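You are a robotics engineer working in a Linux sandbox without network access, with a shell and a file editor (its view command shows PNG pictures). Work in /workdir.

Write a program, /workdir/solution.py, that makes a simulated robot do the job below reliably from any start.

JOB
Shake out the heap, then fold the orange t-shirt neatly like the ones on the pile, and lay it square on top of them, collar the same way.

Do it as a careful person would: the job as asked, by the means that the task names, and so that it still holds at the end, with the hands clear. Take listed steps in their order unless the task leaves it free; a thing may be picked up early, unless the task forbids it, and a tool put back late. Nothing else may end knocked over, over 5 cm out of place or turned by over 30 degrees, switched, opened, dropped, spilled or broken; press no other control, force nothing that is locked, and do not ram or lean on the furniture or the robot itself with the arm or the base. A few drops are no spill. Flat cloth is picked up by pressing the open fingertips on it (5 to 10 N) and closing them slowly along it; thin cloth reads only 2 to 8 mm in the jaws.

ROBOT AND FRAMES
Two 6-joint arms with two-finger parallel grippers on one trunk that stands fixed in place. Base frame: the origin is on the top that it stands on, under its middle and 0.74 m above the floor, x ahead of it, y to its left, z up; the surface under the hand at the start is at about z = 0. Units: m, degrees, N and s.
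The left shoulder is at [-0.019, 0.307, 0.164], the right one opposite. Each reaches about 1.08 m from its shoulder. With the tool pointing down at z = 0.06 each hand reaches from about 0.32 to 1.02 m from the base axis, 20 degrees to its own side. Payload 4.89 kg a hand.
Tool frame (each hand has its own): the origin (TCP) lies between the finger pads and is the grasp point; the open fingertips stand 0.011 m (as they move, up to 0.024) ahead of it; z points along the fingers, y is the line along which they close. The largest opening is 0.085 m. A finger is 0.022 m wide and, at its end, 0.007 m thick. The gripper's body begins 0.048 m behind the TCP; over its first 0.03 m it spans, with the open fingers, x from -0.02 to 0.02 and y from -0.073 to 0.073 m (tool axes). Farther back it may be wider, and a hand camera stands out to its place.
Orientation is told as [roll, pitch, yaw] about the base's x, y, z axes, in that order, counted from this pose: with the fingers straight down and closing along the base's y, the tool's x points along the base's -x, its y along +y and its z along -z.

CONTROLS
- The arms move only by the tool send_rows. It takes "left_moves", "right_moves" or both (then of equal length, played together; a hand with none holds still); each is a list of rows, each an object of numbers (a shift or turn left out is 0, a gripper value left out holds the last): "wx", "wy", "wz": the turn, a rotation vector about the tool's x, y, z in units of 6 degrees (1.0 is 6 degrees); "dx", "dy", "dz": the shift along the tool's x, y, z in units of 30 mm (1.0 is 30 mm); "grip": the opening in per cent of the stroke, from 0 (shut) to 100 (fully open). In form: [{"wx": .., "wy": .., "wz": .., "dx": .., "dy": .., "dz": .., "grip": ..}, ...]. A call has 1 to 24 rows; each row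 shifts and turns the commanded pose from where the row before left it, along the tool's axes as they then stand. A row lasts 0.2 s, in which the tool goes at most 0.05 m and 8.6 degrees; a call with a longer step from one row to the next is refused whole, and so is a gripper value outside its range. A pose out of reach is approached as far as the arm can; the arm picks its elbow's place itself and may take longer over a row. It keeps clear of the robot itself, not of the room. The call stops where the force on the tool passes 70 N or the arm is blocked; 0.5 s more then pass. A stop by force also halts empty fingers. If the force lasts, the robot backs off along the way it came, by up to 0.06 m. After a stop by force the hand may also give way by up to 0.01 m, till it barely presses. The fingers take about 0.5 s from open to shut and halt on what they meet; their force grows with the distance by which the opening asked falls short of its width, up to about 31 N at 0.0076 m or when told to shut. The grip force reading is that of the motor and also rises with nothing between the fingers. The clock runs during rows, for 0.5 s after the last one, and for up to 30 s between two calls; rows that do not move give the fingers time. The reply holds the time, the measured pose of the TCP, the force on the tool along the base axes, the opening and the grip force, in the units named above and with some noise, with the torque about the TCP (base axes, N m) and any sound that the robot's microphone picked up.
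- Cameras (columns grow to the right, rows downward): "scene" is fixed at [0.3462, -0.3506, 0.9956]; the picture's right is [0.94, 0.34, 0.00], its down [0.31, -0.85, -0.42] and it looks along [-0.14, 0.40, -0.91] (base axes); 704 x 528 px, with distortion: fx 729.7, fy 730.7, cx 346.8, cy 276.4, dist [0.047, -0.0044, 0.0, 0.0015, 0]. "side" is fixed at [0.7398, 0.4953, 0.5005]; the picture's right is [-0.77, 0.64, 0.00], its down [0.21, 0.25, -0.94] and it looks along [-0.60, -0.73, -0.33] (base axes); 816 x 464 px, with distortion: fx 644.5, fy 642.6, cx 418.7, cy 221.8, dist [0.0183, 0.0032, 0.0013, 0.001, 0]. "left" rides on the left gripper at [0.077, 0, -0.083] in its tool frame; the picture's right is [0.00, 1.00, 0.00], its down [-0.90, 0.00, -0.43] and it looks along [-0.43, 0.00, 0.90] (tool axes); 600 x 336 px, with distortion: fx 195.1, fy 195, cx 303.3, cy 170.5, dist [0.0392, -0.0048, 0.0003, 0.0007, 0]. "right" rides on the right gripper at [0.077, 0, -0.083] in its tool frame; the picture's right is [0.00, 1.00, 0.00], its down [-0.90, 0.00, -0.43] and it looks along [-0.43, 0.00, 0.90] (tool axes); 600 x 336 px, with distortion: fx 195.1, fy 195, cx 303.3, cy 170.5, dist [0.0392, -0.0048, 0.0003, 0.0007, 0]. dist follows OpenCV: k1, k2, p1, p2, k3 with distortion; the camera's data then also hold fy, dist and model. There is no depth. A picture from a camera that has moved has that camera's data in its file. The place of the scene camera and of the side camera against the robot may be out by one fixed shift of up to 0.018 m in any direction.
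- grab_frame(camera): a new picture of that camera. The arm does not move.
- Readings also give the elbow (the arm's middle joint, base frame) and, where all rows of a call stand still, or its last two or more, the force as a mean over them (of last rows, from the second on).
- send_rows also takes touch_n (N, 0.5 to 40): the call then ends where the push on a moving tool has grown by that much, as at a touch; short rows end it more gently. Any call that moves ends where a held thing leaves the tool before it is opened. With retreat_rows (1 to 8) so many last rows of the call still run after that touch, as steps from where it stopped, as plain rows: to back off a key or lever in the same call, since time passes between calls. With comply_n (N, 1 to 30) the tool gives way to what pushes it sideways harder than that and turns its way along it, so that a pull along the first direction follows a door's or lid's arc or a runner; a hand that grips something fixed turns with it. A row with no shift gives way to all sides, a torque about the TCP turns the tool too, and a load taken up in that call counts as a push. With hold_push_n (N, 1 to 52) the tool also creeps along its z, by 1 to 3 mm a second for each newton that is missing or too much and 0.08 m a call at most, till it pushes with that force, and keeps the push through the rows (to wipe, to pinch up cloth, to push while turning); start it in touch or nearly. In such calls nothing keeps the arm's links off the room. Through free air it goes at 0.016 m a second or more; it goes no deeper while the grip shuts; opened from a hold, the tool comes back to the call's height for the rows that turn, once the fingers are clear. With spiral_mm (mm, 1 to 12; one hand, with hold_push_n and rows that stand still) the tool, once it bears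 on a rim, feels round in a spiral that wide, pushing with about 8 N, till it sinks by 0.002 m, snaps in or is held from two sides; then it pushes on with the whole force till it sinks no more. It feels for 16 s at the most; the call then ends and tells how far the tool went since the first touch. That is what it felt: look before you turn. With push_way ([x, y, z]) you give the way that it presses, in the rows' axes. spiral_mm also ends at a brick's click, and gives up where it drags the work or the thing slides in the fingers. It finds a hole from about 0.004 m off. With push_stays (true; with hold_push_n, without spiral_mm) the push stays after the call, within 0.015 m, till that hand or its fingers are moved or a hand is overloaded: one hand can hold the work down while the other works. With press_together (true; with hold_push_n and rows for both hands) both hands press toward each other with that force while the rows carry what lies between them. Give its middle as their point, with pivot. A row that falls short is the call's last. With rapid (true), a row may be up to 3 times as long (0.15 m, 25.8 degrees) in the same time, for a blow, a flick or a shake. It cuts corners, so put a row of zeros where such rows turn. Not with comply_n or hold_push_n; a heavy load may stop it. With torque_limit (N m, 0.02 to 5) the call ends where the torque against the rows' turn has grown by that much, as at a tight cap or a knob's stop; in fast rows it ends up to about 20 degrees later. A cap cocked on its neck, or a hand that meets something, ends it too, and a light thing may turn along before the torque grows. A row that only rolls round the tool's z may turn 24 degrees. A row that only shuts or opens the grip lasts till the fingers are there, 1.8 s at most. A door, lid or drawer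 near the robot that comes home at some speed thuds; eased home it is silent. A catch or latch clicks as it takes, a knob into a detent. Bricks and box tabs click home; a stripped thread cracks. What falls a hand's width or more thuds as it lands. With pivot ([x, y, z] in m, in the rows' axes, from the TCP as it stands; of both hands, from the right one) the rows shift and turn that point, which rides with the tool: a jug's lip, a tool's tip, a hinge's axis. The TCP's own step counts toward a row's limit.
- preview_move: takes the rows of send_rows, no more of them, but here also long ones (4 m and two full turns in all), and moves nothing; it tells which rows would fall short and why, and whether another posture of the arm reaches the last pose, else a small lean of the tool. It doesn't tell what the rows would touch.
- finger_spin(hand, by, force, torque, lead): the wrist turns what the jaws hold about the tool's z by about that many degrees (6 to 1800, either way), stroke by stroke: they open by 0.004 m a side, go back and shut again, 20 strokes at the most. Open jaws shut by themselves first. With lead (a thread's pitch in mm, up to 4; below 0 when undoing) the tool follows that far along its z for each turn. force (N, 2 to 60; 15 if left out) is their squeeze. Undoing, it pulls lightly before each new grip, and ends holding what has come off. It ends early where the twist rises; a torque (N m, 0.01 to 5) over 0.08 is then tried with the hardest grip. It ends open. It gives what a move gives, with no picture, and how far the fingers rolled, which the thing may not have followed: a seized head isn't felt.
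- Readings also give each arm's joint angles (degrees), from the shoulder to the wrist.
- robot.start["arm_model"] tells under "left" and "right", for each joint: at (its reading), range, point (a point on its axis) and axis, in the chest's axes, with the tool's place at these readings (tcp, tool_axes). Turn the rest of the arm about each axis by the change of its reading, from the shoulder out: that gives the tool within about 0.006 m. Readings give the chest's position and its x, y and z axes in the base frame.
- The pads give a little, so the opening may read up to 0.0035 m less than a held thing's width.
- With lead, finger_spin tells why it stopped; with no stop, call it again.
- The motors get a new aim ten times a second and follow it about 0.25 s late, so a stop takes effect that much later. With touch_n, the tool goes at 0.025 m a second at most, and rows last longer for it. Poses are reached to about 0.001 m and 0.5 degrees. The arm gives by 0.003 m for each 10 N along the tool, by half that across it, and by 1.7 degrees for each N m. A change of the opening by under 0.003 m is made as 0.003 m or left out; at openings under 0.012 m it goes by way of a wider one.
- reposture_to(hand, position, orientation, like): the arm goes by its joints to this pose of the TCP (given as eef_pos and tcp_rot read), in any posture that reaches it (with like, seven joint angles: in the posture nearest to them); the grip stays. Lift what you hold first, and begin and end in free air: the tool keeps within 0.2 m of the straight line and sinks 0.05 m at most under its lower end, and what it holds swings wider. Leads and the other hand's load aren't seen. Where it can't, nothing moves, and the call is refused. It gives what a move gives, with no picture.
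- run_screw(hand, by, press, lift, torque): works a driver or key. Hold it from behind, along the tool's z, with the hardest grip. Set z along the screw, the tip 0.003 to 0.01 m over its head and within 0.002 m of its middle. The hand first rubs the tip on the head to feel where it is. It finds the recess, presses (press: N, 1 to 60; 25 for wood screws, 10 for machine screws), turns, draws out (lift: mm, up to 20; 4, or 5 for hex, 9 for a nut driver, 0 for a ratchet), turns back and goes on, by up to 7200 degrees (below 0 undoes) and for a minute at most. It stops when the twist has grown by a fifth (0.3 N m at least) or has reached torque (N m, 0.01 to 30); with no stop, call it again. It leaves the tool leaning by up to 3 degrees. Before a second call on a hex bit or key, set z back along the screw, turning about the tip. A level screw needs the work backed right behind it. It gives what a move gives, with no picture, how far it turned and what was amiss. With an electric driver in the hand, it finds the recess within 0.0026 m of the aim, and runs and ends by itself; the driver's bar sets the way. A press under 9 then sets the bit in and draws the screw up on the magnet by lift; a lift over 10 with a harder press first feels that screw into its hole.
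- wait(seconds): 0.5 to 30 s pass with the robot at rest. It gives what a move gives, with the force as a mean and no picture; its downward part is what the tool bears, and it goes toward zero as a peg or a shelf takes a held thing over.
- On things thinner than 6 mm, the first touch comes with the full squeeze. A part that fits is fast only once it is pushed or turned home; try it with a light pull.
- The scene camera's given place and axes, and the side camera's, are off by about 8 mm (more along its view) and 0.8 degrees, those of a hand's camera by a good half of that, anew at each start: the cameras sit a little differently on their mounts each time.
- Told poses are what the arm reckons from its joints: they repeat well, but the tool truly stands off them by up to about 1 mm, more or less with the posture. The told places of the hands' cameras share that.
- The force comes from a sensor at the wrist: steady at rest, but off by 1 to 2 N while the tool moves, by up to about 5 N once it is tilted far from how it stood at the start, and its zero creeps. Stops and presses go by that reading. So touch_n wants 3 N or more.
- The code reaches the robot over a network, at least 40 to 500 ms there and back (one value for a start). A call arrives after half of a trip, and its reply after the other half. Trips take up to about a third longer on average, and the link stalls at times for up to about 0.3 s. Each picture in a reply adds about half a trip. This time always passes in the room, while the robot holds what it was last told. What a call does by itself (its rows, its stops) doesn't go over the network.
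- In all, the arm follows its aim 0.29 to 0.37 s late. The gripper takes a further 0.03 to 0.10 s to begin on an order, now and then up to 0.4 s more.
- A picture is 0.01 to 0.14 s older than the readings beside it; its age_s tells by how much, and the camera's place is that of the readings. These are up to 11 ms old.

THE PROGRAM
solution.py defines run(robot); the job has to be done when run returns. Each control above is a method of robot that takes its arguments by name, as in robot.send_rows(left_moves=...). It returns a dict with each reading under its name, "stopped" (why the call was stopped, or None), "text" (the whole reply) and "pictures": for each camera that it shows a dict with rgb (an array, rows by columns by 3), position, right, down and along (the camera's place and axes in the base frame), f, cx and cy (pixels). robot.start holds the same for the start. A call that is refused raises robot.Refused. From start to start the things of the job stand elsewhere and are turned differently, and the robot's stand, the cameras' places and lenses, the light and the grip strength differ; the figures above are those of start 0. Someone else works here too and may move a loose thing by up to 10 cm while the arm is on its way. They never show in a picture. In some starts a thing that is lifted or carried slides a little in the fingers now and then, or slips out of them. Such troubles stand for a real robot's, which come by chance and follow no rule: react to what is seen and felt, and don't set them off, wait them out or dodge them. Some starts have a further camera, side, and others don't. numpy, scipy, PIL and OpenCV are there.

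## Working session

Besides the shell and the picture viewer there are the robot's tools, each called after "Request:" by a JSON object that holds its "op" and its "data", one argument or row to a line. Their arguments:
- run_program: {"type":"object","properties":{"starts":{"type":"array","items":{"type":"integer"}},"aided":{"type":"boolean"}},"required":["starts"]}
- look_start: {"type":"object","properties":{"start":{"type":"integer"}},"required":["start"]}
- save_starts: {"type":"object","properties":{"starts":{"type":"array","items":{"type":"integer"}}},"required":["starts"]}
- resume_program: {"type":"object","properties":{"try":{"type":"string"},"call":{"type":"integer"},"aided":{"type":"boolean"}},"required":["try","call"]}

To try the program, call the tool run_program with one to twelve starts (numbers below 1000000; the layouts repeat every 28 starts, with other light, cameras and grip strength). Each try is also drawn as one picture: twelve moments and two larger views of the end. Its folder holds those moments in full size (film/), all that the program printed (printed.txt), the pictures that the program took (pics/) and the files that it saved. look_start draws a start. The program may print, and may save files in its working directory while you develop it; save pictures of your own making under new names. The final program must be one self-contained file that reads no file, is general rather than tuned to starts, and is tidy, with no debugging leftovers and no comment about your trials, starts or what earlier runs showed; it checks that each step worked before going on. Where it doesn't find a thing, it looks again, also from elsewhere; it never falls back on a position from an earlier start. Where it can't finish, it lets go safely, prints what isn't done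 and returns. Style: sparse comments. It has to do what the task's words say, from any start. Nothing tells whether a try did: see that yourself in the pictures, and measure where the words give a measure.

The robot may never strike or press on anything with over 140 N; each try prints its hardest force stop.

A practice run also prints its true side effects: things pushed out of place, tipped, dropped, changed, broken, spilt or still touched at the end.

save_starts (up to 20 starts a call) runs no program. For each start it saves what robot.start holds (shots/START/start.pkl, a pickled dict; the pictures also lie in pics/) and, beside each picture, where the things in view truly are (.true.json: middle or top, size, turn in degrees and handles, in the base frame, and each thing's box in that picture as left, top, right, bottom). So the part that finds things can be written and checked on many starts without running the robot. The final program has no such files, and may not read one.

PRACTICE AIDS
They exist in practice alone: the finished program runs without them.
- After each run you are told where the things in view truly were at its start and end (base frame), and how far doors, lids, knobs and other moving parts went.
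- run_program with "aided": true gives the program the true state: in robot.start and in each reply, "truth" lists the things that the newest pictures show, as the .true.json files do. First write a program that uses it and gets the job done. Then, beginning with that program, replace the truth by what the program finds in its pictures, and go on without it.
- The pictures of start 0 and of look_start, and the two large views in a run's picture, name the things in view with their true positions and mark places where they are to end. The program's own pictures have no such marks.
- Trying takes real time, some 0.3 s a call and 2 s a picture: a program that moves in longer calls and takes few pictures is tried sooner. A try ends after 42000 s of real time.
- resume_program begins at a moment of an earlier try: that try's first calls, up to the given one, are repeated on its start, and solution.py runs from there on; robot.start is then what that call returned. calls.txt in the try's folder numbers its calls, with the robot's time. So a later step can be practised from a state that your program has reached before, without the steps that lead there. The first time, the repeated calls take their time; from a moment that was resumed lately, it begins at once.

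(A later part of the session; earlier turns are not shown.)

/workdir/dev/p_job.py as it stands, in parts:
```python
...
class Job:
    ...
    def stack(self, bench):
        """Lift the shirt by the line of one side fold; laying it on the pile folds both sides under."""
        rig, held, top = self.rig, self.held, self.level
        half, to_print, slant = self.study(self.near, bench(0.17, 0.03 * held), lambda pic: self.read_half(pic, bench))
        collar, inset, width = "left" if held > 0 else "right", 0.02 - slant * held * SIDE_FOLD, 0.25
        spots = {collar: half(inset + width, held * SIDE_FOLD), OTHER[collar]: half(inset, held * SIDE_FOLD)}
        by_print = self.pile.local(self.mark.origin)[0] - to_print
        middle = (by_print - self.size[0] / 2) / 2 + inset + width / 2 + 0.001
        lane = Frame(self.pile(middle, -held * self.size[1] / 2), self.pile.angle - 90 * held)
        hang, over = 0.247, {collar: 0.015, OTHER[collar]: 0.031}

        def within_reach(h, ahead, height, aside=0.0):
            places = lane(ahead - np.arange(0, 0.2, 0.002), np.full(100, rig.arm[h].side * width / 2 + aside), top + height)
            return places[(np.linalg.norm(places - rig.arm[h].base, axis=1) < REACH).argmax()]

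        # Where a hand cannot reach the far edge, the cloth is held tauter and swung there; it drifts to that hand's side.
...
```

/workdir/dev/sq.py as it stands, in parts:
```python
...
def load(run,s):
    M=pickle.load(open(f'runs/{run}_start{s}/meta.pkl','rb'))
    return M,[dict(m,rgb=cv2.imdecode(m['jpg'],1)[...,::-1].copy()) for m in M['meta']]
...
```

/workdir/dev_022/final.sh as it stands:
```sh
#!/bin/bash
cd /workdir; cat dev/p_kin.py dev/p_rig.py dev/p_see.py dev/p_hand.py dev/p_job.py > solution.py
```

```bash
cd /workdir && dev/final.sh && python3 -c "import solution" && cp solution.py dev/sol_031.py && cat dev/p_kin.py dev/p_see.py && grep -n "open(\|truth\|pickle\|print(" solution.py; python3 -m pyflakes solution.py 2>&1 | head
```

```text
"""Shake out a t-shirt, fold it, and lay it on a pile of folded ones.

The shirt is passed from corner to corner till it hangs by its hem, and is then laid flat with its print up.
Lifted by a line across it, it folds in half; lifted by a line along it and laid on the pile, both sides fold under.
"""

import contextlib
import itertools

import numpy as np
import cv2
from scipy import ndimage, optimize, stats
from scipy.spatial.transform import Rotation

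HANDS = ("left", "right")
OTHER = {"left": "right", "right": "left"}
UP = np.array([0.0, 0.0, 1.0])
TOOL_DOWN = np.diag([-1.0, 1.0, -1.0])


class Failed(Exception):
    """A step did not work out."""


class NotSeen(Failed):
    """A picture does not show what it should."""


class Missed(Failed):
    """A pinch came up empty."""


class OutOfReach(Failed):
    """The cloth does not lie where a hand can take it."""


def unit(v):
    v = np.asarray(v, float)
    return v / max(np.linalg.norm(v), 1e-9)


def at(xy, z=0.0):
    return np.array([xy[0], xy[1], z], float)


def heading(degrees):
    return np.array([np.cos(np.radians(degrees)), np.sin(np.radians(degrees)), 0.0])


def bearing(v):
    return np.degrees(np.arctan2(v[1], v[0]))


def wrapped(degrees, around=0.0):
    return (degrees - around + 180) % 360 - 180 + around


def spin(axis, degrees):
    return Rotation.from_rotvec(unit(axis) * np.radians(degrees)).as_matrix()


def turn_between(a, b):
    return np.degrees(np.arccos(np.clip((np.trace(a.T @ b) - 1) / 2, -1, 1)))


def down(yaw):
    return spin(UP, yaw) @ TOOL_DOWN


def blend(a, b, t):
    turn = Rotation.from_matrix(a[1].T @ b[1]).as_rotvec()
    return a[0] + (b[0] - a[0]) * t, a[1] @ Rotation.from_rotvec(turn * t).as_matrix()


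# ---------------------------------------------------------------- kinematics

def gaps(a, b):
    """Distances between two lists of capsules (start, end, radius)."""
    p, d = a[:, None, :3], (a[:, 3:6] - a[:, :3])[:, None]
    q, e = b[None, :, :3], (b[:, 3:6] - b[:, :3])[None]
    r = p - q
    dd, ee, de = (d * d).sum(2) + 1e-9, (e * e).sum(2) + 1e-9, (d * e).sum(2)
    dr, er = (d * r).sum(2), (e * r).sum(2)
    s = np.clip((de * er - dr * ee) / (dd * ee - de * de + 1e-12), 0, 1)
    t = np.clip((de * s + er) / ee, 0, 1)
    s = np.clip((de * t - dr) / dd, 0, 1)
    return np.linalg.norm(r + d * s[..., None] - e * t[..., None], axis=2) - a[:, None, 6] - b[None, :, 6]


def capsules(*items):
    return np.array([[*a, *b, r] for a, b, r in items], float).reshape(-1, 7)


def swollen(bodies, by):
    return bodies + np.array([0, 0, 0, 0, 0, 0, by])


MAST = capsules(((0, 0, 0), (0, 0, 0.04), 0.05), ((0.045, 0, 0.08), (-0.1, 0, 0.08), 0.035),
                ((-0.01, 0, 0.1), (-0.2, 0, 1.0), 0.03), ((-0.19, -0.04, 1.0), (-0.19, 0.04, 1.0), 0.07))


class Arm:
    UPPER, FORE, OFFSET, WRIST, HAND = 0.425, 0.392, 0.134, 0.1, 0.242

    def __init__(self, model, chest):
        self.base = np.array(model["point"][0]) + chest
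        self.side = np.sign(self.base[1])
        self.low, self.high = np.delete(np.array(model["range"], float), 2, 0).T

    def _plane(self, pan):
        out = heading(-self.side * pan)
        return out, self.side * np.array([out[1], -out[0], 0.0])

    def chain(self, q):
        out, inward = self._plane(q[0])
        angles = np.radians([q[1], q[1] + q[2], q[1] + q[2] - q[3] + 90, q[1] + q[2] - q[3] + 180])
        upper, fore, link, normal = np.outer(np.sin(angles), out) + np.outer(np.cos(angles), UP)
        elbow = self.base + 0.007 * inward + self.UPPER * upper
        wrist1 = elbow + self.FORE * fore
        wrist2 = wrist1 + (self.OFFSET - 0.007) * inward
        wrist3 = wrist2 + self.WRIST * link
        bend, roll = np.radians(q[4]), np.radians(q[5])
        z = normal * np.sin(bend) + inward * np.cos(bend)
        across = inward * np.sin(bend) - normal * np.cos(bend)
        x = -link * np.cos(roll) + across * np.sin(roll)
        y = -self.side * (link * np.sin(roll) + across * np.cos(roll))
        return inward, link, elbow, wrist1, wrist2, wrist3, wrist3 + self.HAND * z, np.column_stack([x, y, z])

    def pose(self, q):
        return self.chain(q)[-2:]

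    def solve(self, p, axes, margin=3.0):
        """Joint angles with the elbow up, or None."""
        z = axes[:, 2]
        centre = p - self.HAND * z - self.base
        radius = np.hypot(centre[0], centre[1])
        if radius < self.OFFSET + 0.03:
            return None
        pan = -self.side * np.degrees(np.arctan2(centre[1], centre[0])) - np.degrees(np.arcsin(self.OFFSET / radius))
        out, inward = self._plane(pan)
        bend = np.degrees(np.arccos(np.clip(z @ inward, -1, 1)))
        if not 14 < bend < 166:
            return None
        slope = np.arctan2(z @ out, z[2]) % (2 * np.pi) - np.pi / 2
        link = np.sin(slope) * out + np.cos(slope) * UP
        r, h = centre @ out - self.WRIST * np.sin(slope), centre[2] - self.WRIST * np.cos(slope)
        c = (r * r + h * h - self.UPPER ** 2 - self.FORE ** 2) / (2 * self.UPPER * self.FORE)
        if abs(c) > 0.985:
            return None
        elbow = np.arccos(c)
        lift = np.arctan2(r, h) - np.arctan2(self.FORE * np.sin(elbow), self.UPPER + self.FORE * c)
        across = unit(inward - z * (z @ inward))
        roll = np.arctan2(axes[:, 0] @ across, -axes[:, 0] @ link)
        q = np.array([pan, *np.degrees([lift, elbow, lift + elbow - slope + np.pi / 2]), bend, np.degrees(roll)])
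        return q if np.all(q > self.low + margin) and np.all(q < self.high - margin) else None

    def body(self, q, opening=0.085):
        inward, link, elbow, wrist1, wrist2, wrist3, p, axes = self.chain(q)
        x, y, z = axes.T
        spread = (0.015 + 0.4 * opening) * y
        return capsules(
            (at(self.base, 0.0), at(self.base, 0.17), 0.072),
            (self.base, self.base + 0.15 * inward, 0.064),
            (self.base + 0.138 * inward, elbow + 0.131 * inward, 0.056),
            (elbow + 0.14 * inward, elbow, 0.064),
            (elbow, wrist1, 0.045),
            (wrist1 - 0.01 * inward, wrist2, 0.046),
            (wrist2 - 0.015 * link, wrist3, 0.046),
            (wrist3 - 0.015 * z, p - 0.11 * z, 0.048),
            (p + 0.088 * x - 0.1 * z, p + 0.03 * x - 0.12 * z, 0.025),
            (p - 0.06 * z + spread, p - 0.06 * z - spread, 0.026),
            (p + opening / 2 * y, p - opening / 2 * y, 0.012))

    def room(self, q, opening, things, rim):
        """Least clearance of this arm from itself, the given capsules and the table up to its rim."""
        body = self.body(q, opening)
        own = min(gaps(body[:3], body[5:]).min(), gaps(body[3:5], body[7:]).min() + 0.02)
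        ends = body[3:10, :6].reshape(-1, 2, 3)
        table = (np.maximum(ends[..., 2], ends @ rim[0] - rim[1] - 0.02) - body[3:10, 6:]).min()
        return min(own, gaps(body[2:], things).min(), table + 0.015)


# -------------------------------------------------------------------- vision

BODY = 0.233    # half the width of the shirt's body
CELL = 0.003
GRID = np.stack(np.meshgrid(np.arange(-0.3, 1.1, CELL), np.arange(-0.9, 0.9, CELL), indexing="ij"), -1)


def sample(image, xy):
    """Interpolated values of a map at base-frame places."""
    index = (np.asarray(xy)[..., :2] - GRID[0, 0]) / CELL
    return ndimage.map_coordinates(np.asarray(image, np.float32), np.moveaxis(index, -1, 0), order=1)


def disc(radius):
    n = 2 * int(round(radius / CELL)) + 1
    return cv2.getStructuringElement(cv2.MORPH_ELLIPSE, (n, n))


def morph(mask, operation, radius):
    return cv2.morphologyEx(mask.astype(np.uint8), operation, disc(radius)) > 0


def smooth(image, sigma, weight=None):
    if weight is None:
        return cv2.GaussianBlur(image.astype(np.float32), (0, 0), sigma / CELL)
    return smooth(image * weight, sigma) / (smooth(weight, sigma) + 1e-4)


def patches(mask, least=0.004):
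    """Connected parts of a map that cover at least that area, largest first."""
    labels, _ = ndimage.label(mask)
    sizes = np.bincount(labels.ravel())[1:] * CELL ** 2
    return [labels == k + 1 for k in np.argsort(-sizes) if sizes[k] >= least]


def project(pic, points):
    """Pixels of base-frame points, and their depth."""
    d = points - np.asarray(pic["position"])
    depth = d @ np.asarray(pic["along"])
    x, y = (d @ np.asarray(pic[k]) / np.maximum(depth, 1e-3) for k in ("right", "down"))
    k1, k2, p1, p2, k3 = pic.get("dist", np.zeros(5))
    r2 = np.minimum(x * x + y * y, 4.0)
    gain = 1 + r2 * (k1 + r2 * (k2 + r2 * k3))
    u = (x * gain + 2 * p1 * x * y + p2 * (r2 + 2 * x * x)) * pic["f"] + pic["cx"]
    v = (y * gain + 2 * p2 * x * y + p1 * (r2 + 2 * y * y)) * pic.get("fy", pic["f"]) + pic["cy"]
    bad = (depth < 0.01) | (r2 >= 4)
    return np.where(bad, -9, u).astype(np.float32), np.where(bad, -9, v).astype(np.float32), depth


def shadow(pic, bodies):
    """The pixels that these capsules cover."""
    mask = np.zeros(pic["rgb"].shape[:2], np.uint8)
    for body in bodies:
        points = np.linspace(body[:3], body[3:6], 30)
        for u, v, depth, point in zip(*project(pic, points), points):
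            if u != -9:
                slant = np.linalg.norm(point - pic["position"]) / depth
                cv2.circle(mask, (int(u), int(v)), int(min(pic["f"] * (body[6] + 0.006) * slant / depth, 300)), 1, -1)
    return mask > 0


class Chart:
    """A picture laid onto the level plane at height z: what is cloth, and what is seen at all."""

    def __init__(self, pic, z=0.004):
        rgb = pic["rgb"].astype(np.float32)
        light = rgb.mean(2)
        pale = (np.abs(rgb[..., 0] - rgb[..., 2]) < 0.25 * light) & (light > 60)
        if pale.any():
            pale &= light >= np.median(light[pale])
        rgb *= 180 / (np.median(rgb[pale], 0) if pale.sum() > 500 else 180)
        rgb = np.dstack([rgb, ~shadow(pic, pic.get("bodies", []))]).astype(np.float32)
        u, v, _ = project(pic, np.dstack([GRID, np.full(GRID.shape[:2], z)]))
        red, green, blue, free = np.moveaxis(cv2.remap(rgb, u, v, cv2.INTER_LINEAR), -1, 0)
        self.red, self.blue, self.light = red, blue, (red + green + blue) / 3
        warm = (red - blue) / (red + blue + 40)
        self.cloth = morph((warm > 0.25) & (red > 60), cv2.MORPH_OPEN, 0.003)
        self.cloth = morph(self.cloth, cv2.MORPH_CLOSE, 0.006)
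        dark = morph((self.light < 85) & (warm < 0.15), cv2.MORPH_OPEN, 0.006)
        self.seen = (free > 0.99) & ~morph(dark, cv2.MORPH_DILATE, 0.009)
        self.bare = self.seen & ~self.cloth


def table_edge(charts, inside):
    """The table's edge beyond the given places: how well it stands out, its outward direction and its distance."""
    near = (np.linalg.norm(GRID, axis=2) < 0.85) & (GRID[..., 0] > 0.05)
    views = []
    for chart in charts:
        clear = morph(chart.bare, cv2.MORPH_ERODE, 0.015)[near]
        tones = np.log(chart.light + 10), 1.5 * np.log((chart.red + 10) / (chart.blue + 10))
        views.append((clear, [np.dstack(np.gradient(smooth(tone, 0.005)))[near] * clear[:, None] for tone in tones]))
    places, distances, best = GRID[near], np.arange(300) * CELL, (0.0, None, None)
    for angle in range(-80, 81):
        normal = heading(angle)[:2]
        bins = np.clip((places @ normal / CELL).round().astype(int), 0, None)

        def total(values):
            return ndimage.gaussian_filter1d(np.bincount(bins, values, 300), 1.5)

        steps = [np.hypot(*(total(np.clip(slope @ normal, -0.01, 0.01)) for slope in slopes)) / (total(clear) + 30)
                 for clear, slopes in views]
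        score = np.sort(steps, 0)[-2] + 0.2 * np.mean(steps, 0)
        score *= (distances > max((inside @ normal).max(), 0.3)) & (distances < 0.75)
        best = max(best, (score.max(), heading(angle), distances[score.argmax()]), key=lambda b: b[0])
    return best


class Frame:
    """A place on the table with a forward direction; coordinates are (ahead, to the left, up)."""

    def __init__(self, origin, degrees, side=1):
        self.origin, self.angle = at(origin), degrees
        self.ahead, self.left = heading(degrees), side * heading(degrees + 90)

    def __call__(self, a=0.0, b=0.0, z=0.0):
        return self.origin + np.multiply.outer(a, self.ahead) + np.multiply.outer(b, self.left) + z * UP

    def local(self, xy):
        d = np.asarray(xy)[..., :2] - self.origin[:2]
        return d @ self.ahead[:2], d @ self.left[:2]

    def box(self, a0, a1, b0, b1):
        a, b = self.local(GRID)
        return (a > a0) & (a < a1) & (b > b0) & (b < b1)


def find_print(chart, region, angles):
    """The chest print: how well it stands out, and a frame at its middle that looks along the shirt."""
    cloth = morph(chart.cloth & chart.seen, cv2.MORPH_ERODE, 0.009)
    tint = np.log((chart.blue + 12) / (chart.red + 12))
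    ink = np.clip(tint - smooth(tint, 0.035, cloth * 1.0), -0.1, 0.3) * cloth
    window = np.stack(np.mgrid[-36:37, -36:37], -1) * CELL
    found = []
    for angle in angles:
        a, b = Frame((0, 0), angle).local(window)
        band = np.clip((0.015 - np.abs(a)) / CELL, 0, 1)
        rim = ((np.abs(a) < 0.036) & (np.abs(b) < 0.1) & ((np.abs(a) > 0.018) | (np.abs(b) > 0.078))) * 1.0
        thirds = [band * (np.abs(b - middle) < 0.024) for middle in (-0.048, 0, 0.048)]
        parts = [cv2.filter2D(ink.astype(np.float32), -1, k / k.sum()) for k in thirds + [rim]]
        score = (np.mean(parts[:3], 0) + np.min(parts[:3], 0)) / 2 - parts[3]
        index = np.unravel_index(np.where(region, score, -1).argmax(), score.shape)
        peak = np.maximum(score - 0.8 * score[index], 0) * (np.abs(GRID - GRID[index]).max(2) < 0.03) + 1e-12
        found.append((score[index], np.tensordot(peak, GRID, 2) / peak.sum()))
    scores = np.array([score for score, _ in found])
    weights = np.maximum(scores - scores.max() + 0.015, 0)
    return scores.max(), Frame(found[scores.argmax()][1], np.average(angles, weights=weights))


def fit_folded(cloth, bare, patch):
    """Fit a folded shirt's outline: misfit, a frame in its middle that looks to the collar, length, width."""
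    inside = ndimage.distance_transform_edt(~bare) - ndimage.distance_transform_edt(bare)
    near = smooth(inside * CELL, 0.003)
    known = morph(cloth, cv2.MORPH_DILATE, 0.006) | bare
    hidden = morph(~known, cv2.MORPH_DILATE, 0.009)

    def residuals(x):
        a, b = x[3] / 2, x[4] / 2
        half = np.array([(-a, 0), (-a, b), (a - 0.028, b), (a, 0.073), (a - 0.02, 0.03), (a - 0.02, 0)])
        line = np.vstack([np.linspace(p, q, n, endpoint=False) for p, q, n in zip(half, half[1:], (10, 22, 7, 5, 2))])
        points = Frame(x[:2], x[2] * 300)(*np.vstack([line, line * [1, -1]]).T)
        return np.append(sample(near, points) * (1 - sample(hidden, points)), [x[3] - 0.35, x[4] - 0.28] * np.array(0.3))

    middle, _, angle = cv2.minAreaRect(GRID[patch].astype(np.float32))
    fits = [optimize.least_squares(residuals, [*middle, (angle + turn) / 300, 0.35, 0.28], loss="soft_l1", f_scale=0.004,
                                   x_scale=0.01, max_nfev=25) for turn in (0, 90, 180, 270)]
    fits.sort(key=lambda f: f.cost)
    x = fits[0].x
    return np.abs(fits[0].fun).mean(), Frame(x[:2], (x[2] * 300 + 180) % 360 - 180), x[3], x[4]


def merged(charts):
    """Cloth that no view contradicts, and table that some view shows bare."""
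    bare = np.any([chart.bare for chart in charts], 0)
    return np.any([chart.cloth for chart in charts], 0) & ~bare, bare


def extreme(patch, merit):
    """The tip of a patch where a map is highest, and the way it points."""
    tip = GRID[patch & (merit > merit[patch].max() - 0.006)]
    tip = tip[np.linalg.norm(tip - GRID[patch][merit[patch].argmax()], axis=1) < 0.04].mean(0)
    behind = GRID[patch & (np.linalg.norm(GRID - tip, axis=2) < 0.05)].mean(0)
    return at(tip), unit(at(tip - behind))


def find_hem(cloth, bare):
    """The near corners of the shirt as (left, right), if the whole hem runs straight between them."""
    if not cloth.any():
        return None
    left, right = (extreme(cloth, side * GRID[..., 1] - GRID[..., 0])[0] for side in (1, -1))
    hem, half = Frame((left + right) / 2, bearing(left - right) - 90), np.linalg.norm(left - right) / 2
    if 0.208 < half < 0.26 and abs(hem.angle) < 18 and hem.local(GRID[cloth])[0].min() > -0.045:
        if bare[hem.box(0.015, 0.07, -half, half)].mean() < 0.12:
            return left, right
    return None


def border(chart, starts, way, length):
    """How far from each start the cloth ends on bare table; NaN where that is not seen."""
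    steps = np.arange(0, length, 0.001)
    points = starts[:, None] + steps[:, None] * way
    cloth, seen = sample(smooth(chart.cloth, 0.002), points) > 0.5, sample(chart.seen, points) > 0.5
    first = (~cloth).argmax(1)
    good = (first > 0) & seen[np.arange(len(first)), np.minimum(first + 5, len(steps) - 1)]
    return np.where(good, steps[first], np.nan)


def centred(chart, frame, along):
    """Move a frame sideways to the middle between the shirt's side edges, as far as they are seen."""
    errors = []
    for side in (1, -1):
        excess = 0.15 + border(chart, frame(along, np.full_like(along, 0.15 * side)), side * frame.left, 0.15) - BODY
        excess = excess[np.abs(excess) < 0.04]
        if len(excess) > 3:
            errors.append(side * np.median(excess))
    return Frame(frame(0, np.mean(errors or [0])), frame.angle)


def line_fit(x, y):
    """Offset and slope of the straight line that most points lie on, or None."""
    x, y = x[np.isfinite(y)], y[np.isfinite(y)]
    if len(x) < 6:
        return None
    slope, offset = stats.siegelslopes(y, x)
    return offset, slope
588:def find_print(chart, region, angles):
989:            contrast, mark = find_print(chart, patch, frame.angle + np.arange(-8, 9, 2))
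1023:        contrast, mark = find_print(chart, self.mark.box(-0.13, 0.13, -0.13, 0.13), self.mark.angle + np.arange(-30, 31, 2))
1206:        return any(find_print(self.chart(rig.photo(h)), chest, angles)[0] > INK for h in (self.near, OTHER[self.near]))
1256:        contrast, mark = find_print(chart, lane.box(-0.45, -HALF_FOLD - 0.02, -0.08, 0.08), lane.angle + np.arange(-14, 15, 2))
1303:        contrast, mark = find_print(chart, bench.box(0.1, 0.27, -0.08, 0.08), bench.angle + np.arange(-14, 15, 2))
1415:                print("Starting over:", trouble)
1428:        print(f"Not done: {job.left_to_do} ({trouble}).")
python3.13: No module named pyflakes
```

Request:
{"op": "run_program", "data": {
  "starts": [2130,2136,2139,2143,2147,2150]
}}

```text
start 2130: the program ran to its end; ended at 265 s after 86 calls; force stops 0; side effects: none; picture: runs/031_start2130/film.png
truly, at the start (base frame, m): orange t-shirt middle [0.22, -0.052, 0.044], its own corners (two of the hem, then the upper outer ends) [[0.28, 0.02, 0.004], [0.225, -0.073, 0.002], [0.188, 0.093, 0.012], [0.311, -0.046, 0.001]], the middle of its top edge [0.12, -0.108, 0.005], 12% lying open; folded orange t-shirt middle [0.589, -0.248, 0.029], turned -30.0 degrees; folded orange t-shirt middle [0.585, -0.243, 0.009], turned -32.0 degrees
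truly, at the end (base frame, m): orange t-shirt middle [0.578, -0.268, 0.05], its own corners (two of the hem, then the upper outer ends) [[0.638, -0.133, 0.041], [0.689, -0.176, 0.041], [0.548, -0.243, 0.04], [0.651, -0.226, 0.056]], the middle of its top edge [0.676, -0.123, 0.041], 29% lying open; folded orange t-shirt middle [0.589, -0.248, 0.029], turned -30.0 degrees; folded orange t-shirt middle [0.585, -0.243, 0.009], turned -32.0 degrees

start 2136: the program ran to its end; ended at 240 s after 74 calls; force stops 0; side effects: none; picture: runs/031_start2136/film.png
truly, at the start (base frame, m): orange t-shirt middle [0.22, -0.123, 0.044], its own corners (two of the hem, then the upper outer ends) [[0.28, -0.051, 0.004], [0.225, -0.144, 0.002], [0.188, 0.022, 0.012], [0.311, -0.116, 0.001]], the middle of its top edge [0.12, -0.178, 0.005], 12% lying open; folded orange t-shirt middle [0.588, -0.411, 0.029], turned -42.0 degrees; folded orange t-shirt middle [0.586, -0.403, 0.009], turned -44.0 degrees
truly, at the end (base frame, m): orange t-shirt middle [0.573, -0.433, 0.049], its own corners (two of the hem, then the upper outer ends) [[0.631, -0.269, 0.041], [0.655, -0.358, 0.041], [0.581, -0.365, 0.04], [0.633, -0.443, 0.049]], the middle of its top edge [0.692, -0.291, 0.041], 30% lying open; folded orange t-shirt middle [0.588, -0.411, 0.029], turned -42.0 degrees; folded orange t-shirt middle [0.586, -0.403, 0.009], turned -44.0 degrees

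start 2139: the program ran to its end; ended at 224 s after 74 calls; force stops 0; side effects: none; picture: runs/031_start2139/film.png
truly, at the start (base frame, m): orange t-shirt middle [0.22, -0.123, 0.044], its own corners (two of the hem, then the upper outer ends) [[0.28, -0.051, 0.004], [0.225, -0.144, 0.002], [0.188, 0.022, 0.012], [0.311, -0.116, 0.001]], the middle of its top edge [0.12, -0.178, 0.005], 12% lying open; folded orange t-shirt middle [0.558, -0.395, 0.029], turned -44.0 degrees; folded orange t-shirt middle [0.559, -0.388, 0.009], turned -47.0 degrees
truly, at the end (base frame, m): orange t-shirt middle [0.542, -0.415, 0.05], its own corners (two of the hem, then the upper outer ends) [[0.628, -0.295, 0.041], [0.651, -0.347, 0.041], [0.55, -0.384, 0.046], [0.615, -0.406, 0.055]], the middle of its top edge [0.664, -0.292, 0.041], 29% lying open; folded orange t-shirt middle [0.558, -0.395, 0.029], turned -44.0 degrees; folded orange t-shirt middle [0.559, -0.388, 0.009], turned -47.0 degrees

start 2143: the program ran to its end; ended at 271 s after 84 calls; force stops 0; side effects: none; picture: runs/031_start2143/film.png
truly, at the start (base frame, m): orange t-shirt middle [0.22, -0.052, 0.044], its own corners (two of the hem, then the upper outer ends) [[0.28, 0.02, 0.004], [0.225, -0.073, 0.002], [0.188, 0.093, 0.012], [0.311, -0.046, 0.001]], the middle of its top edge [0.12, -0.108, 0.005], 12% lying open; folded orange t-shirt middle [0.573, -0.236, 0.029], turned -52.0 degrees; folded orange t-shirt middle [0.576, -0.233, 0.009], turned -55.0 degrees
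truly, at the end (base frame, m): orange t-shirt middle [0.551, -0.253, 0.05], its own corners (two of the hem, then the upper outer ends) [[0.664, -0.144, 0.041], [0.675, -0.2, 0.041], [0.533, -0.201, 0.04], [0.626, -0.243, 0.053]], the middle of its top edge [0.698, -0.154, 0.041], 29% lying open; folded orange t-shirt middle [0.573, -0.236, 0.029], turned -52.0 degrees; folded orange t-shirt middle [0.576, -0.233, 0.009], turned -55.0 degrees

start 2147: the program ran to its end; ended at 232 s after 73 calls; force stops 0; side effects: none; picture: runs/031_start2147/film.png
truly, at the start (base frame, m): orange t-shirt middle [0.22, -0.123, 0.044], its own corners (two of the hem, then the upper outer ends) [[0.28, -0.051, 0.004], [0.225, -0.144, 0.002], [0.188, 0.022, 0.012], [0.311, -0.116, 0.001]], the middle of its top edge [0.12, -0.178, 0.005], 12% lying open; folded orange t-shirt middle [0.571, -0.303, 0.029], turned -42.0 degrees; folded orange t-shirt middle [0.569, -0.296, 0.009], turned -45.0 degrees
truly, at the end (base frame, m): orange t-shirt middle [0.555, -0.319, 0.05], its own corners (two of the hem, then the upper outer ends) [[0.646, -0.174, 0.041], [0.654, -0.229, 0.041], [0.525, -0.28, 0.044], [0.621, -0.294, 0.049]], the middle of its top edge [0.672, -0.195, 0.044], 28% lying open; folded orange t-shirt middle [0.571, -0.303, 0.029], turned -42.0 degrees; folded orange t-shirt middle [0.569, -0.296, 0.009], turned -45.0 degrees

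start 2150: the program ran to its end; ended at 217 s after 74 calls; force stops 0; side effects: none; picture: runs/031_start2150/film.png
truly, at the start (base frame, m): orange t-shirt middle [0.22, -0.123, 0.044], its own corners (two of the hem, then the upper outer ends) [[0.28, -0.051, 0.004], [0.225, -0.144, 0.002], [0.188, 0.022, 0.012], [0.311, -0.116, 0.001]], the middle of its top edge [0.12, -0.178, 0.005], 12% lying open; folded orange t-shirt middle [0.575, -0.382, 0.029], turned -51.0 degrees; folded orange t-shirt middle [0.579, -0.379, 0.009], turned -54.0 degrees
truly, at the end (base frame, m): orange t-shirt middle [0.561, -0.393, 0.05], its own corners (two of the hem, then the upper outer ends) [[0.649, -0.263, 0.047], [0.67, -0.336, 0.041], [0.578, -0.319, 0.04], [0.623, -0.406, 0.051]], the middle of its top edge [0.701, -0.273, 0.041], 30% lying open; folded orange t-shirt middle [0.575, -0.382, 0.029], turned -51.0 degrees; folded orange t-shirt middle [0.579, -0.379, 0.009], turned -54.0 degrees
```

```bash
cd /workdir && tail -n 5 runs/031_start*/printed.txt; python3 dev/jd.py 031 2130,2136,2139,2143,2147,2150
```

```text
==> runs/031_start2130/printed.txt <==

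==> runs/031_start2136/printed.txt <==

==> runs/031_start2139/printed.txt <==

==> runs/031_start2143/printed.txt <==

==> runs/031_start2147/printed.txt <==

==> runs/031_start2150/printed.txt <==
2130 bare pile 0.347 x 0.270 | outline a -0.194..0.158 b -0.153..0.136 | print shift -0.007 -0.007 turn -3.8
2136 bare pile 0.341 x 0.266 | outline a -0.184..0.162 b -0.147..0.138 | print shift 0.001 -0.001 turn 0.8
2139 bare pile 0.354 x 0.276 | outline a -0.191..0.167 b -0.152..0.151 | print shift 0.004 0.006 turn -0.5
2143 bare pile 0.351 x 0.273 | outline a -0.207..0.161 b -0.144..0.150 | print shift -0.004 -0.000 turn -2.5
2147 bare pile 0.358 x 0.279 | outline a -0.190..0.169 b -0.150..0.154 | print shift 0.001 -0.003 turn -2.0
2150 bare pile 0.357 x 0.279 | outline a -0.183..0.187 b -0.147..0.151 | print shift 0.014 0.002 turn 2.0
```

View /workdir/v/fin.jpg

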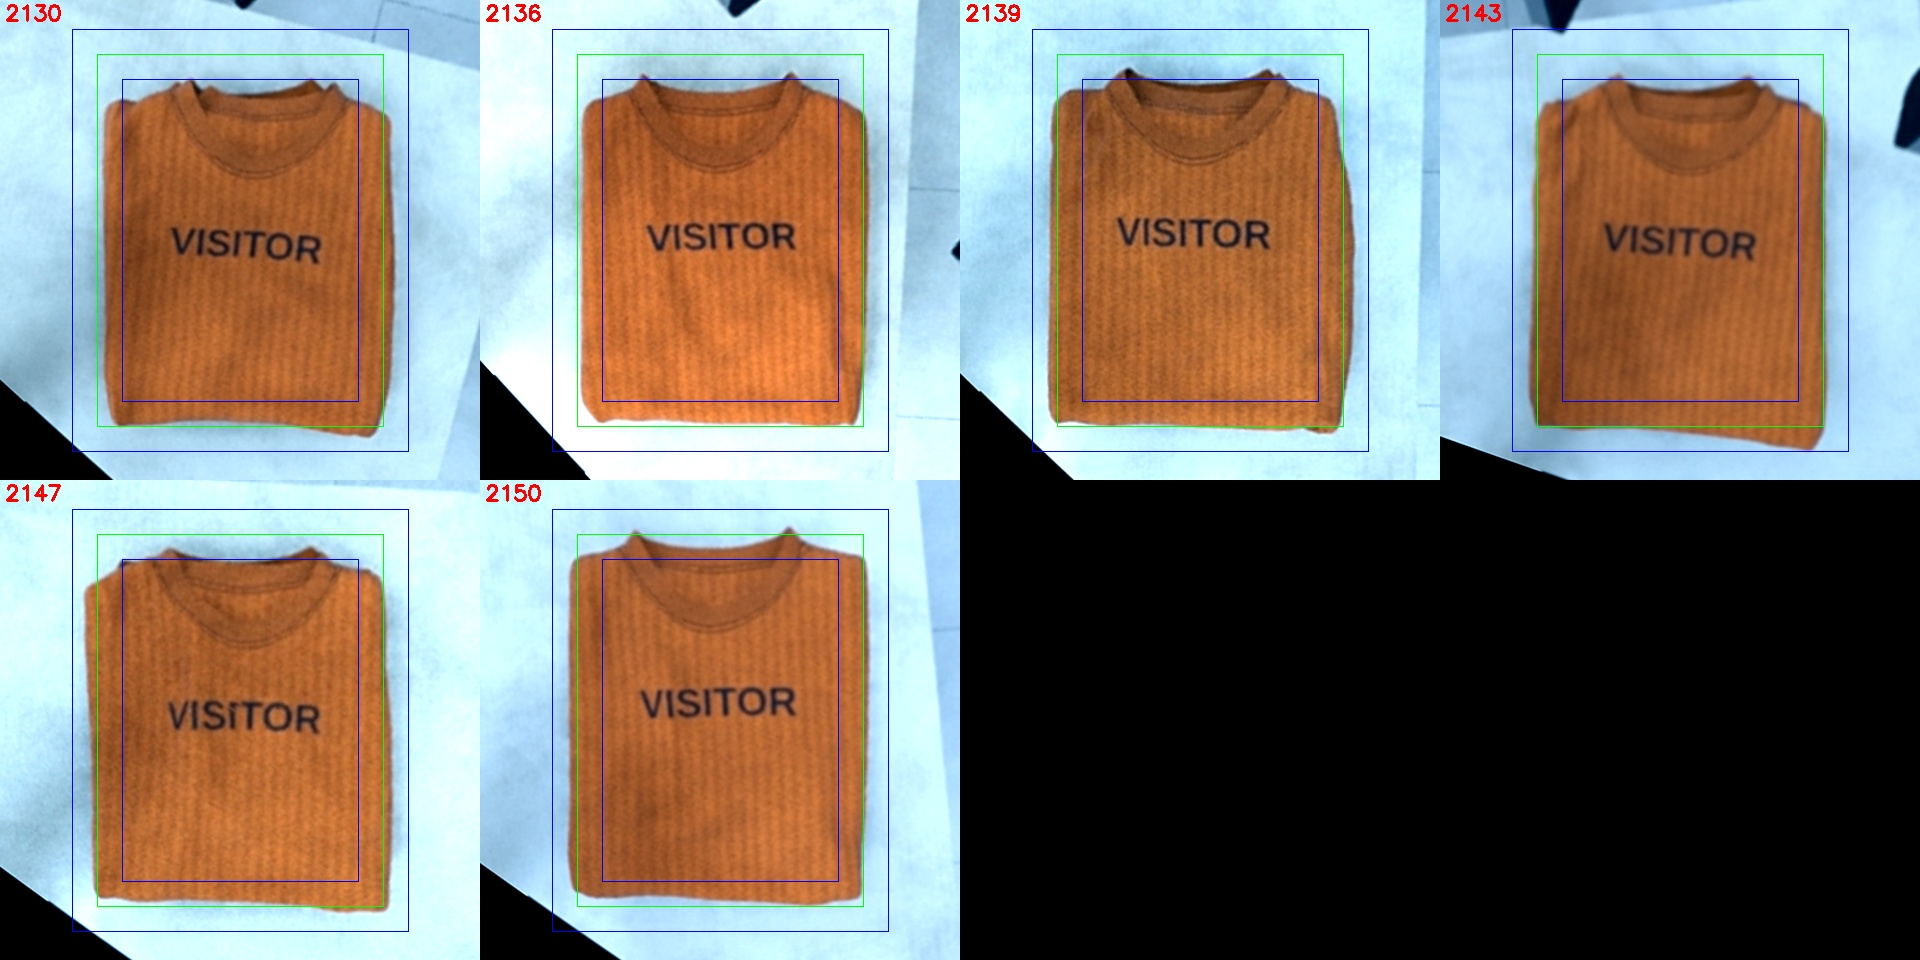

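```bash
cd /workdir && cp v/fin.jpg v/fin031.jpg; python3 dev/jd.py 025 2100,2102,2103,2106,2110,2112,2115,2117,2120,2123,2126; cat shots/2/pics/000_scene.true.json | python3 -c "
import json,sys
for t in json.load(sys.stdin)['things']: print(t)"; ls runs/031_start2143; cat dev/hz.py
```

```text
2100 bare pile 0.350 x 0.273 | outline a -0.192..0.167 b -0.146..0.165 | print shift 0.007 0.006 turn 1.4
2102 bare pile 0.347 x 0.270 | outline a -0.181..0.174 b -0.139..0.149 | print shift 0.004 -0.001 turn -4.0
2103 bare pile 0.349 x 0.272 | outline a -0.180..0.179 b -0.138..0.154 | print shift 0.013 0.004 turn 1.3
2106 bare pile 0.351 x 0.273 | outline a -0.188..0.174 b -0.152..0.139 | print shift 0.007 -0.003 turn -0.2
2110 bare pile 0.352 x 0.274 | outline a -0.197..0.176 b -0.147..0.145 | print shift 0.005 -0.005 turn -1.5
2112 bare pile 0.357 x 0.279 | outline a -0.182..0.181 b -0.139..0.154 | print shift 0.010 0.002 turn 0.1
2115 bare pile 0.352 x 0.274 | outline a -0.187..0.161 b -0.155..0.156 | print shift -0.005 0.007 turn -1.0
2117 bare pile 0.356 x 0.277 | outline a -0.207..0.163 b -0.143..0.153 | print shift -0.005 0.007 turn -1.9
2120 bare pile 0.355 x 0.277 | outline a -0.198..0.170 b -0.136..0.154 | print shift 0.006 0.005 turn -3.4
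2123 bare pile 0.352 x 0.275 | outline a -0.196..0.169 b -0.139..0.156 | print shift -0.004 0.007 turn 1.5
2126 bare pile 0.356 x 0.278 | outline a -0.200..0.173 b -0.144..0.150 | print shift -0.002 -0.000 turn -3.8
{'name': 'orange t-shirt', 'centre': [0.22, -0.052, 0.044], 'corners': [[0.092, -0.079, 0.01], [0.228, -0.151, 0.062], [0.334, -0.039, 0.003], [0.164, 0.097, 0.007]], 'top_z': 0.144, 'own_corners': [[0.28, 0.02, 0.004], [0.225, -0.073, 0.002], [0.188, 0.093, 0.012], [0.311, -0.046, 0.001]], 'lies_open': 0.12, 'neck': [0.12, -0.108, 0.005], 'box': [264, 336, 428, 525]}
{'name': 'folded orange t-shirt', 'centre': [0.589, -0.248, 0.029], 'size': [0.286, 0.372, 0.02], 'yaw': -30.0, 'tilt': 0, 'foot_top_z': [0.02, 0.039], 'box': [24, 135, 278, 362]}
{'name': 'folded orange t-shirt', 'centre': [0.585, -0.243, 0.009], 'size': [0.286, 0.372, 0.02], 'yaw': -32.0, 'tilt': 0, 'foot_top_z': [-0.004, 0.022], 'box': [99, 141, 284, 365]}
calls.txt
film
film.png
pics
printed.txt
solution.py
import sys
from t8 import *
# hz.py run:start,... : zoomed, contrast-raised half folds
ims=[]
for rs in sys.argv[1].split(','):
    run,s=rs.split(':'); d=f'runs/{run}_start{s}'; L=int(s)%28; cam='left' if L==4 else 'right'; sd=-1 if L==4 else 1
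    p=loadpic(sorted(glob.glob(d+f'/pics/*_{cam}.png'))[-2])
    f=Frame(at(p['position']),110 if sd>0 else 135); c=Chart(p,.006)
    _,m=find_print(c,f.box(-.25,.25,-.25,.25),f.angle+np.arange(-14,15,2))
    r=.001; a,b=np.meshgrid(np.arange(200,-230,-1)*r,np.arange(320,-320,-1)*r,indexing='ij')
    u,v=project(p,m(a,b,.006)); im=cv2.remap(p['rgb'],u.astype('f4'),v.astype('f4'),cv2.INTER_CUBIC)
    g=cv2.GaussianBlur(im[...,0].astype('f4'),(0,0),2.2); k=np.median(g[250:380,200:440]); im=np.clip((g/k-1)*600+140,0,255).astype(np.uint8); im=np.dstack([im]*3)
    cv2.putText(im,s,(6,20),0,.7,(255,0,0),2); ims.append(im)
save('v/a.jpg',tile(ims,3))
```

```bash
cd /workdir && sed -i 's/+ inset + width \/ 2 + 0.001/+ inset + width \/ 2 + 0.005/' dev/p_job.py && dev/final.sh && python3 -c "import solution" && cp solution.py dev/sol_032.py && diff dev/sol_031.py solution.py
```

```text
1318c1318
<         middle = (by_print - self.size[0] / 2) / 2 + inset + width / 2 + 0.001
---
>         middle = (by_print - self.size[0] / 2) / 2 + inset + width / 2 + 0.005
```

Request:
{"op": "run_program", "data": {
  "starts": [2129,2132,2135,2141,2154,2171]
}}

```text
start 2129: the program ran to its end; ended at 230 s after 75 calls; force stops 0; side effects: none; picture: runs/032_start2129/film.png
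truly, at the start (base frame, m): orange t-shirt middle [0.22, -0.123, 0.044], its own corners (two of the hem, then the upper outer ends) [[0.28, -0.051, 0.004], [0.225, -0.144, 0.002], [0.188, 0.022, 0.012], [0.311, -0.116, 0.001]], the middle of its top edge [0.12, -0.178, 0.005], 12% lying open; folded orange t-shirt middle [0.548, -0.406, 0.029], turned -34.0 degrees; folded orange t-shirt middle [0.541, -0.397, 0.009], turned -37.0 degrees
truly, at the end (base frame, m): orange t-shirt middle [0.54, -0.42, 0.051], its own corners (two of the hem, then the upper outer ends) [[0.584, -0.269, 0.041], [0.604, -0.323, 0.041], [0.573, -0.369, 0.04], [0.578, -0.4, 0.062]], the middle of its top edge [0.643, -0.268, 0.041], 29% lying open; folded orange t-shirt middle [0.548, -0.406, 0.029], turned -34.0 degrees; folded orange t-shirt middle [0.541, -0.397, 0.009], turned -37.0 degrees

start 2132: the program ran to its end; ended at 246 s after 74 calls; force stops 0; side effects: none; picture: runs/032_start2132/film.png
truly, at the start (base frame, m): orange t-shirt middle [0.194, 0.149, 0.044], its own corners (two of the hem, then the upper outer ends) [[0.122, 0.21, 0.004], [0.215, 0.155, 0.002], [0.048, 0.117, 0.012], [0.187, 0.24, 0.001]], the middle of its top edge [0.249, 0.049, 0.005], 12% lying open; folded orange t-shirt middle [0.441, 0.491, 0.029], turned 67.0 degrees; folded orange t-shirt middle [0.442, 0.491, 0.009], turned 64.0 degrees
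truly, at the end (base frame, m): orange t-shirt middle [0.463, 0.482, 0.05], its own corners (two of the hem, then the upper outer ends) [[0.314, 0.506, 0.051], [0.381, 0.558, 0.041], [0.421, 0.442, 0.04], [0.416, 0.555, 0.051]], the middle of its top edge [0.291, 0.561, 0.041], 30% lying open; folded orange t-shirt middle [0.441, 0.491, 0.029], turned 67.0 degrees; folded orange t-shirt middle [0.442, 0.491, 0.009], turned 64.0 degrees

start 2135: the program ran to its end; ended at 227 s after 73 calls; force stops 0; side effects: none; picture: runs/032_start2135/film.png
truly, at the start (base frame, m): orange t-shirt middle [0.22, -0.123, 0.044], its own corners (two of the hem, then the upper outer ends) [[0.28, -0.051, 0.004], [0.225, -0.144, 0.002], [0.188, 0.022, 0.012], [0.311, -0.116, 0.001]], the middle of its top edge [0.12, -0.178, 0.005], 12% lying open; folded orange t-shirt middle [0.61, -0.35, 0.029], turned -43.0 degrees; folded orange t-shirt middle [0.61, -0.343, 0.009], turned -46.0 degrees
truly, at the end (base frame, m): orange t-shirt middle [0.601, -0.362, 0.05], its own corners (two of the hem, then the upper outer ends) [[0.682, -0.229, 0.041], [0.708, -0.284, 0.041], [0.603, -0.293, 0.04], [0.658, -0.338, 0.054]], the middle of its top edge [0.717, -0.231, 0.041], 29% lying open; folded orange t-shirt middle [0.61, -0.35, 0.029], turned -43.0 degrees; folded orange t-shirt middle [0.61, -0.343, 0.009], turned -46.0 degrees

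start 2141: the program ran to its end; ended at 234 s after 74 calls; force stops 0; side effects: none; picture: runs/032_start2141/film.png
truly, at the start (base frame, m): orange t-shirt middle [0.22, -0.123, 0.044], its own corners (two of the hem, then the upper outer ends) [[0.28, -0.051, 0.004], [0.225, -0.144, 0.002], [0.188, 0.022, 0.012], [0.311, -0.116, 0.001]], the middle of its top edge [0.12, -0.178, 0.005], 12% lying open; folded orange t-shirt middle [0.559, -0.296, 0.029], turned -36.0 degrees; folded orange t-shirt middle [0.552, -0.285, 0.009], turned -39.0 degrees
truly, at the end (base frame, m): orange t-shirt middle [0.552, -0.31, 0.051], its own corners (two of the hem, then the upper outer ends) [[0.612, -0.164, 0.045], [0.651, -0.227, 0.041], [0.542, -0.242, 0.04], [0.6, -0.315, 0.057]], the middle of its top edge [0.654, -0.163, 0.041], 29% lying open; folded orange t-shirt middle [0.559, -0.296, 0.029], turned -36.0 degrees; folded orange t-shirt middle [0.552, -0.285, 0.009], turned -39.0 degrees

start 2154: the program ran to its end; ended at 218 s after 73 calls; force stops 0; side effects: none; picture: runs/032_start2154/film.png
truly, at the start (base frame, m): orange t-shirt middle [0.22, -0.052, 0.044], its own corners (two of the hem, then the upper outer ends) [[0.28, 0.02, 0.004], [0.225, -0.073, 0.002], [0.188, 0.093, 0.012], [0.311, -0.046, 0.001]], the middle of its top edge [0.12, -0.108, 0.005], 12% lying open; folded orange t-shirt middle [0.578, -0.254, 0.029], turned -33.0 degrees; folded orange t-shirt middle [0.572, -0.246, 0.009], turned -35.0 degrees
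truly, at the end (base frame, m): orange t-shirt middle [0.569, -0.272, 0.051], its own corners (two of the hem, then the upper outer ends) [[0.616, -0.119, 0.041], [0.649, -0.176, 0.04], [0.563, -0.229, 0.04], [0.635, -0.251, 0.051]], the middle of its top edge [0.674, -0.12, 0.041], 29% lying open; folded orange t-shirt middle [0.578, -0.254, 0.029], turned -33.0 degrees; folded orange t-shirt middle [0.572, -0.246, 0.009], turned -35.0 degrees

start 2171: the program ran to its end; ended at 268 s after 86 calls; force stops 0; side effects: none; picture: runs/032_start2171/film.png
truly, at the start (base frame, m): orange t-shirt middle [0.22, -0.052, 0.044], its own corners (two of the hem, then the upper outer ends) [[0.28, 0.02, 0.004], [0.225, -0.073, 0.002], [0.188, 0.093, 0.012], [0.311, -0.046, 0.001]], the middle of its top edge [0.12, -0.108, 0.005], 12% lying open; folded orange t-shirt middle [0.573, -0.236, 0.029], turned -52.0 degrees; folded orange t-shirt middle [0.576, -0.233, 0.009], turned -55.0 degrees
truly, at the end (base frame, m): orange t-shirt middle [0.557, -0.246, 0.05], its own corners (two of the hem, then the upper outer ends) [[0.664, -0.14, 0.041], [0.682, -0.19, 0.041], [0.548, -0.183, 0.04], [0.626, -0.25, 0.053]], the middle of its top edge [0.695, -0.134, 0.042], 29% lying open; folded orange t-shirt middle [0.573, -0.236, 0.029], turned -52.0 degrees; folded orange t-shirt middle [0.576, -0.233, 0.009], turned -55.0 degrees
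```

```bash
cd /workdir && tail -n 5 runs/032_start*/printed.txt; python3 dev/jd.py 032 2129,2132,2135,2141,2154,2171
```

```text
==> runs/032_start2129/printed.txt <==

==> runs/032_start2132/printed.txt <==

==> runs/032_start2135/printed.txt <==

==> runs/032_start2141/printed.txt <==

==> runs/032_start2154/printed.txt <==

==> runs/032_start2171/printed.txt <==
2129 bare pile 0.355 x 0.276 | outline a -0.191..0.180 b -0.153..0.140 | print shift 0.007 -0.017 turn 1.3
2132 bare pile 0.350 x 0.273 | outline a -0.203..0.173 b -0.136..0.157 | print shift -0.001 0.013 turn -2.1
2135 bare pile 0.357 x 0.278 | outline a -0.195..0.170 b -0.152..0.155 | print shift 0.005 -0.002 turn -0.7
2141 bare pile 0.351 x 0.274 | outline a -0.187..0.171 b -0.135..0.153 | print shift 0.005 0.007 turn 0.5
2154 bare pile 0.350 x 0.273 | outline a -0.190..0.174 b -0.140..0.145 | print shift 0.004 0.005 turn -2.3
2171 bare pile 0.352 x 0.274 | outline a -0.188..0.164 b -0.140..0.158 | print shift 0.007 0.010 turn 0.5
```

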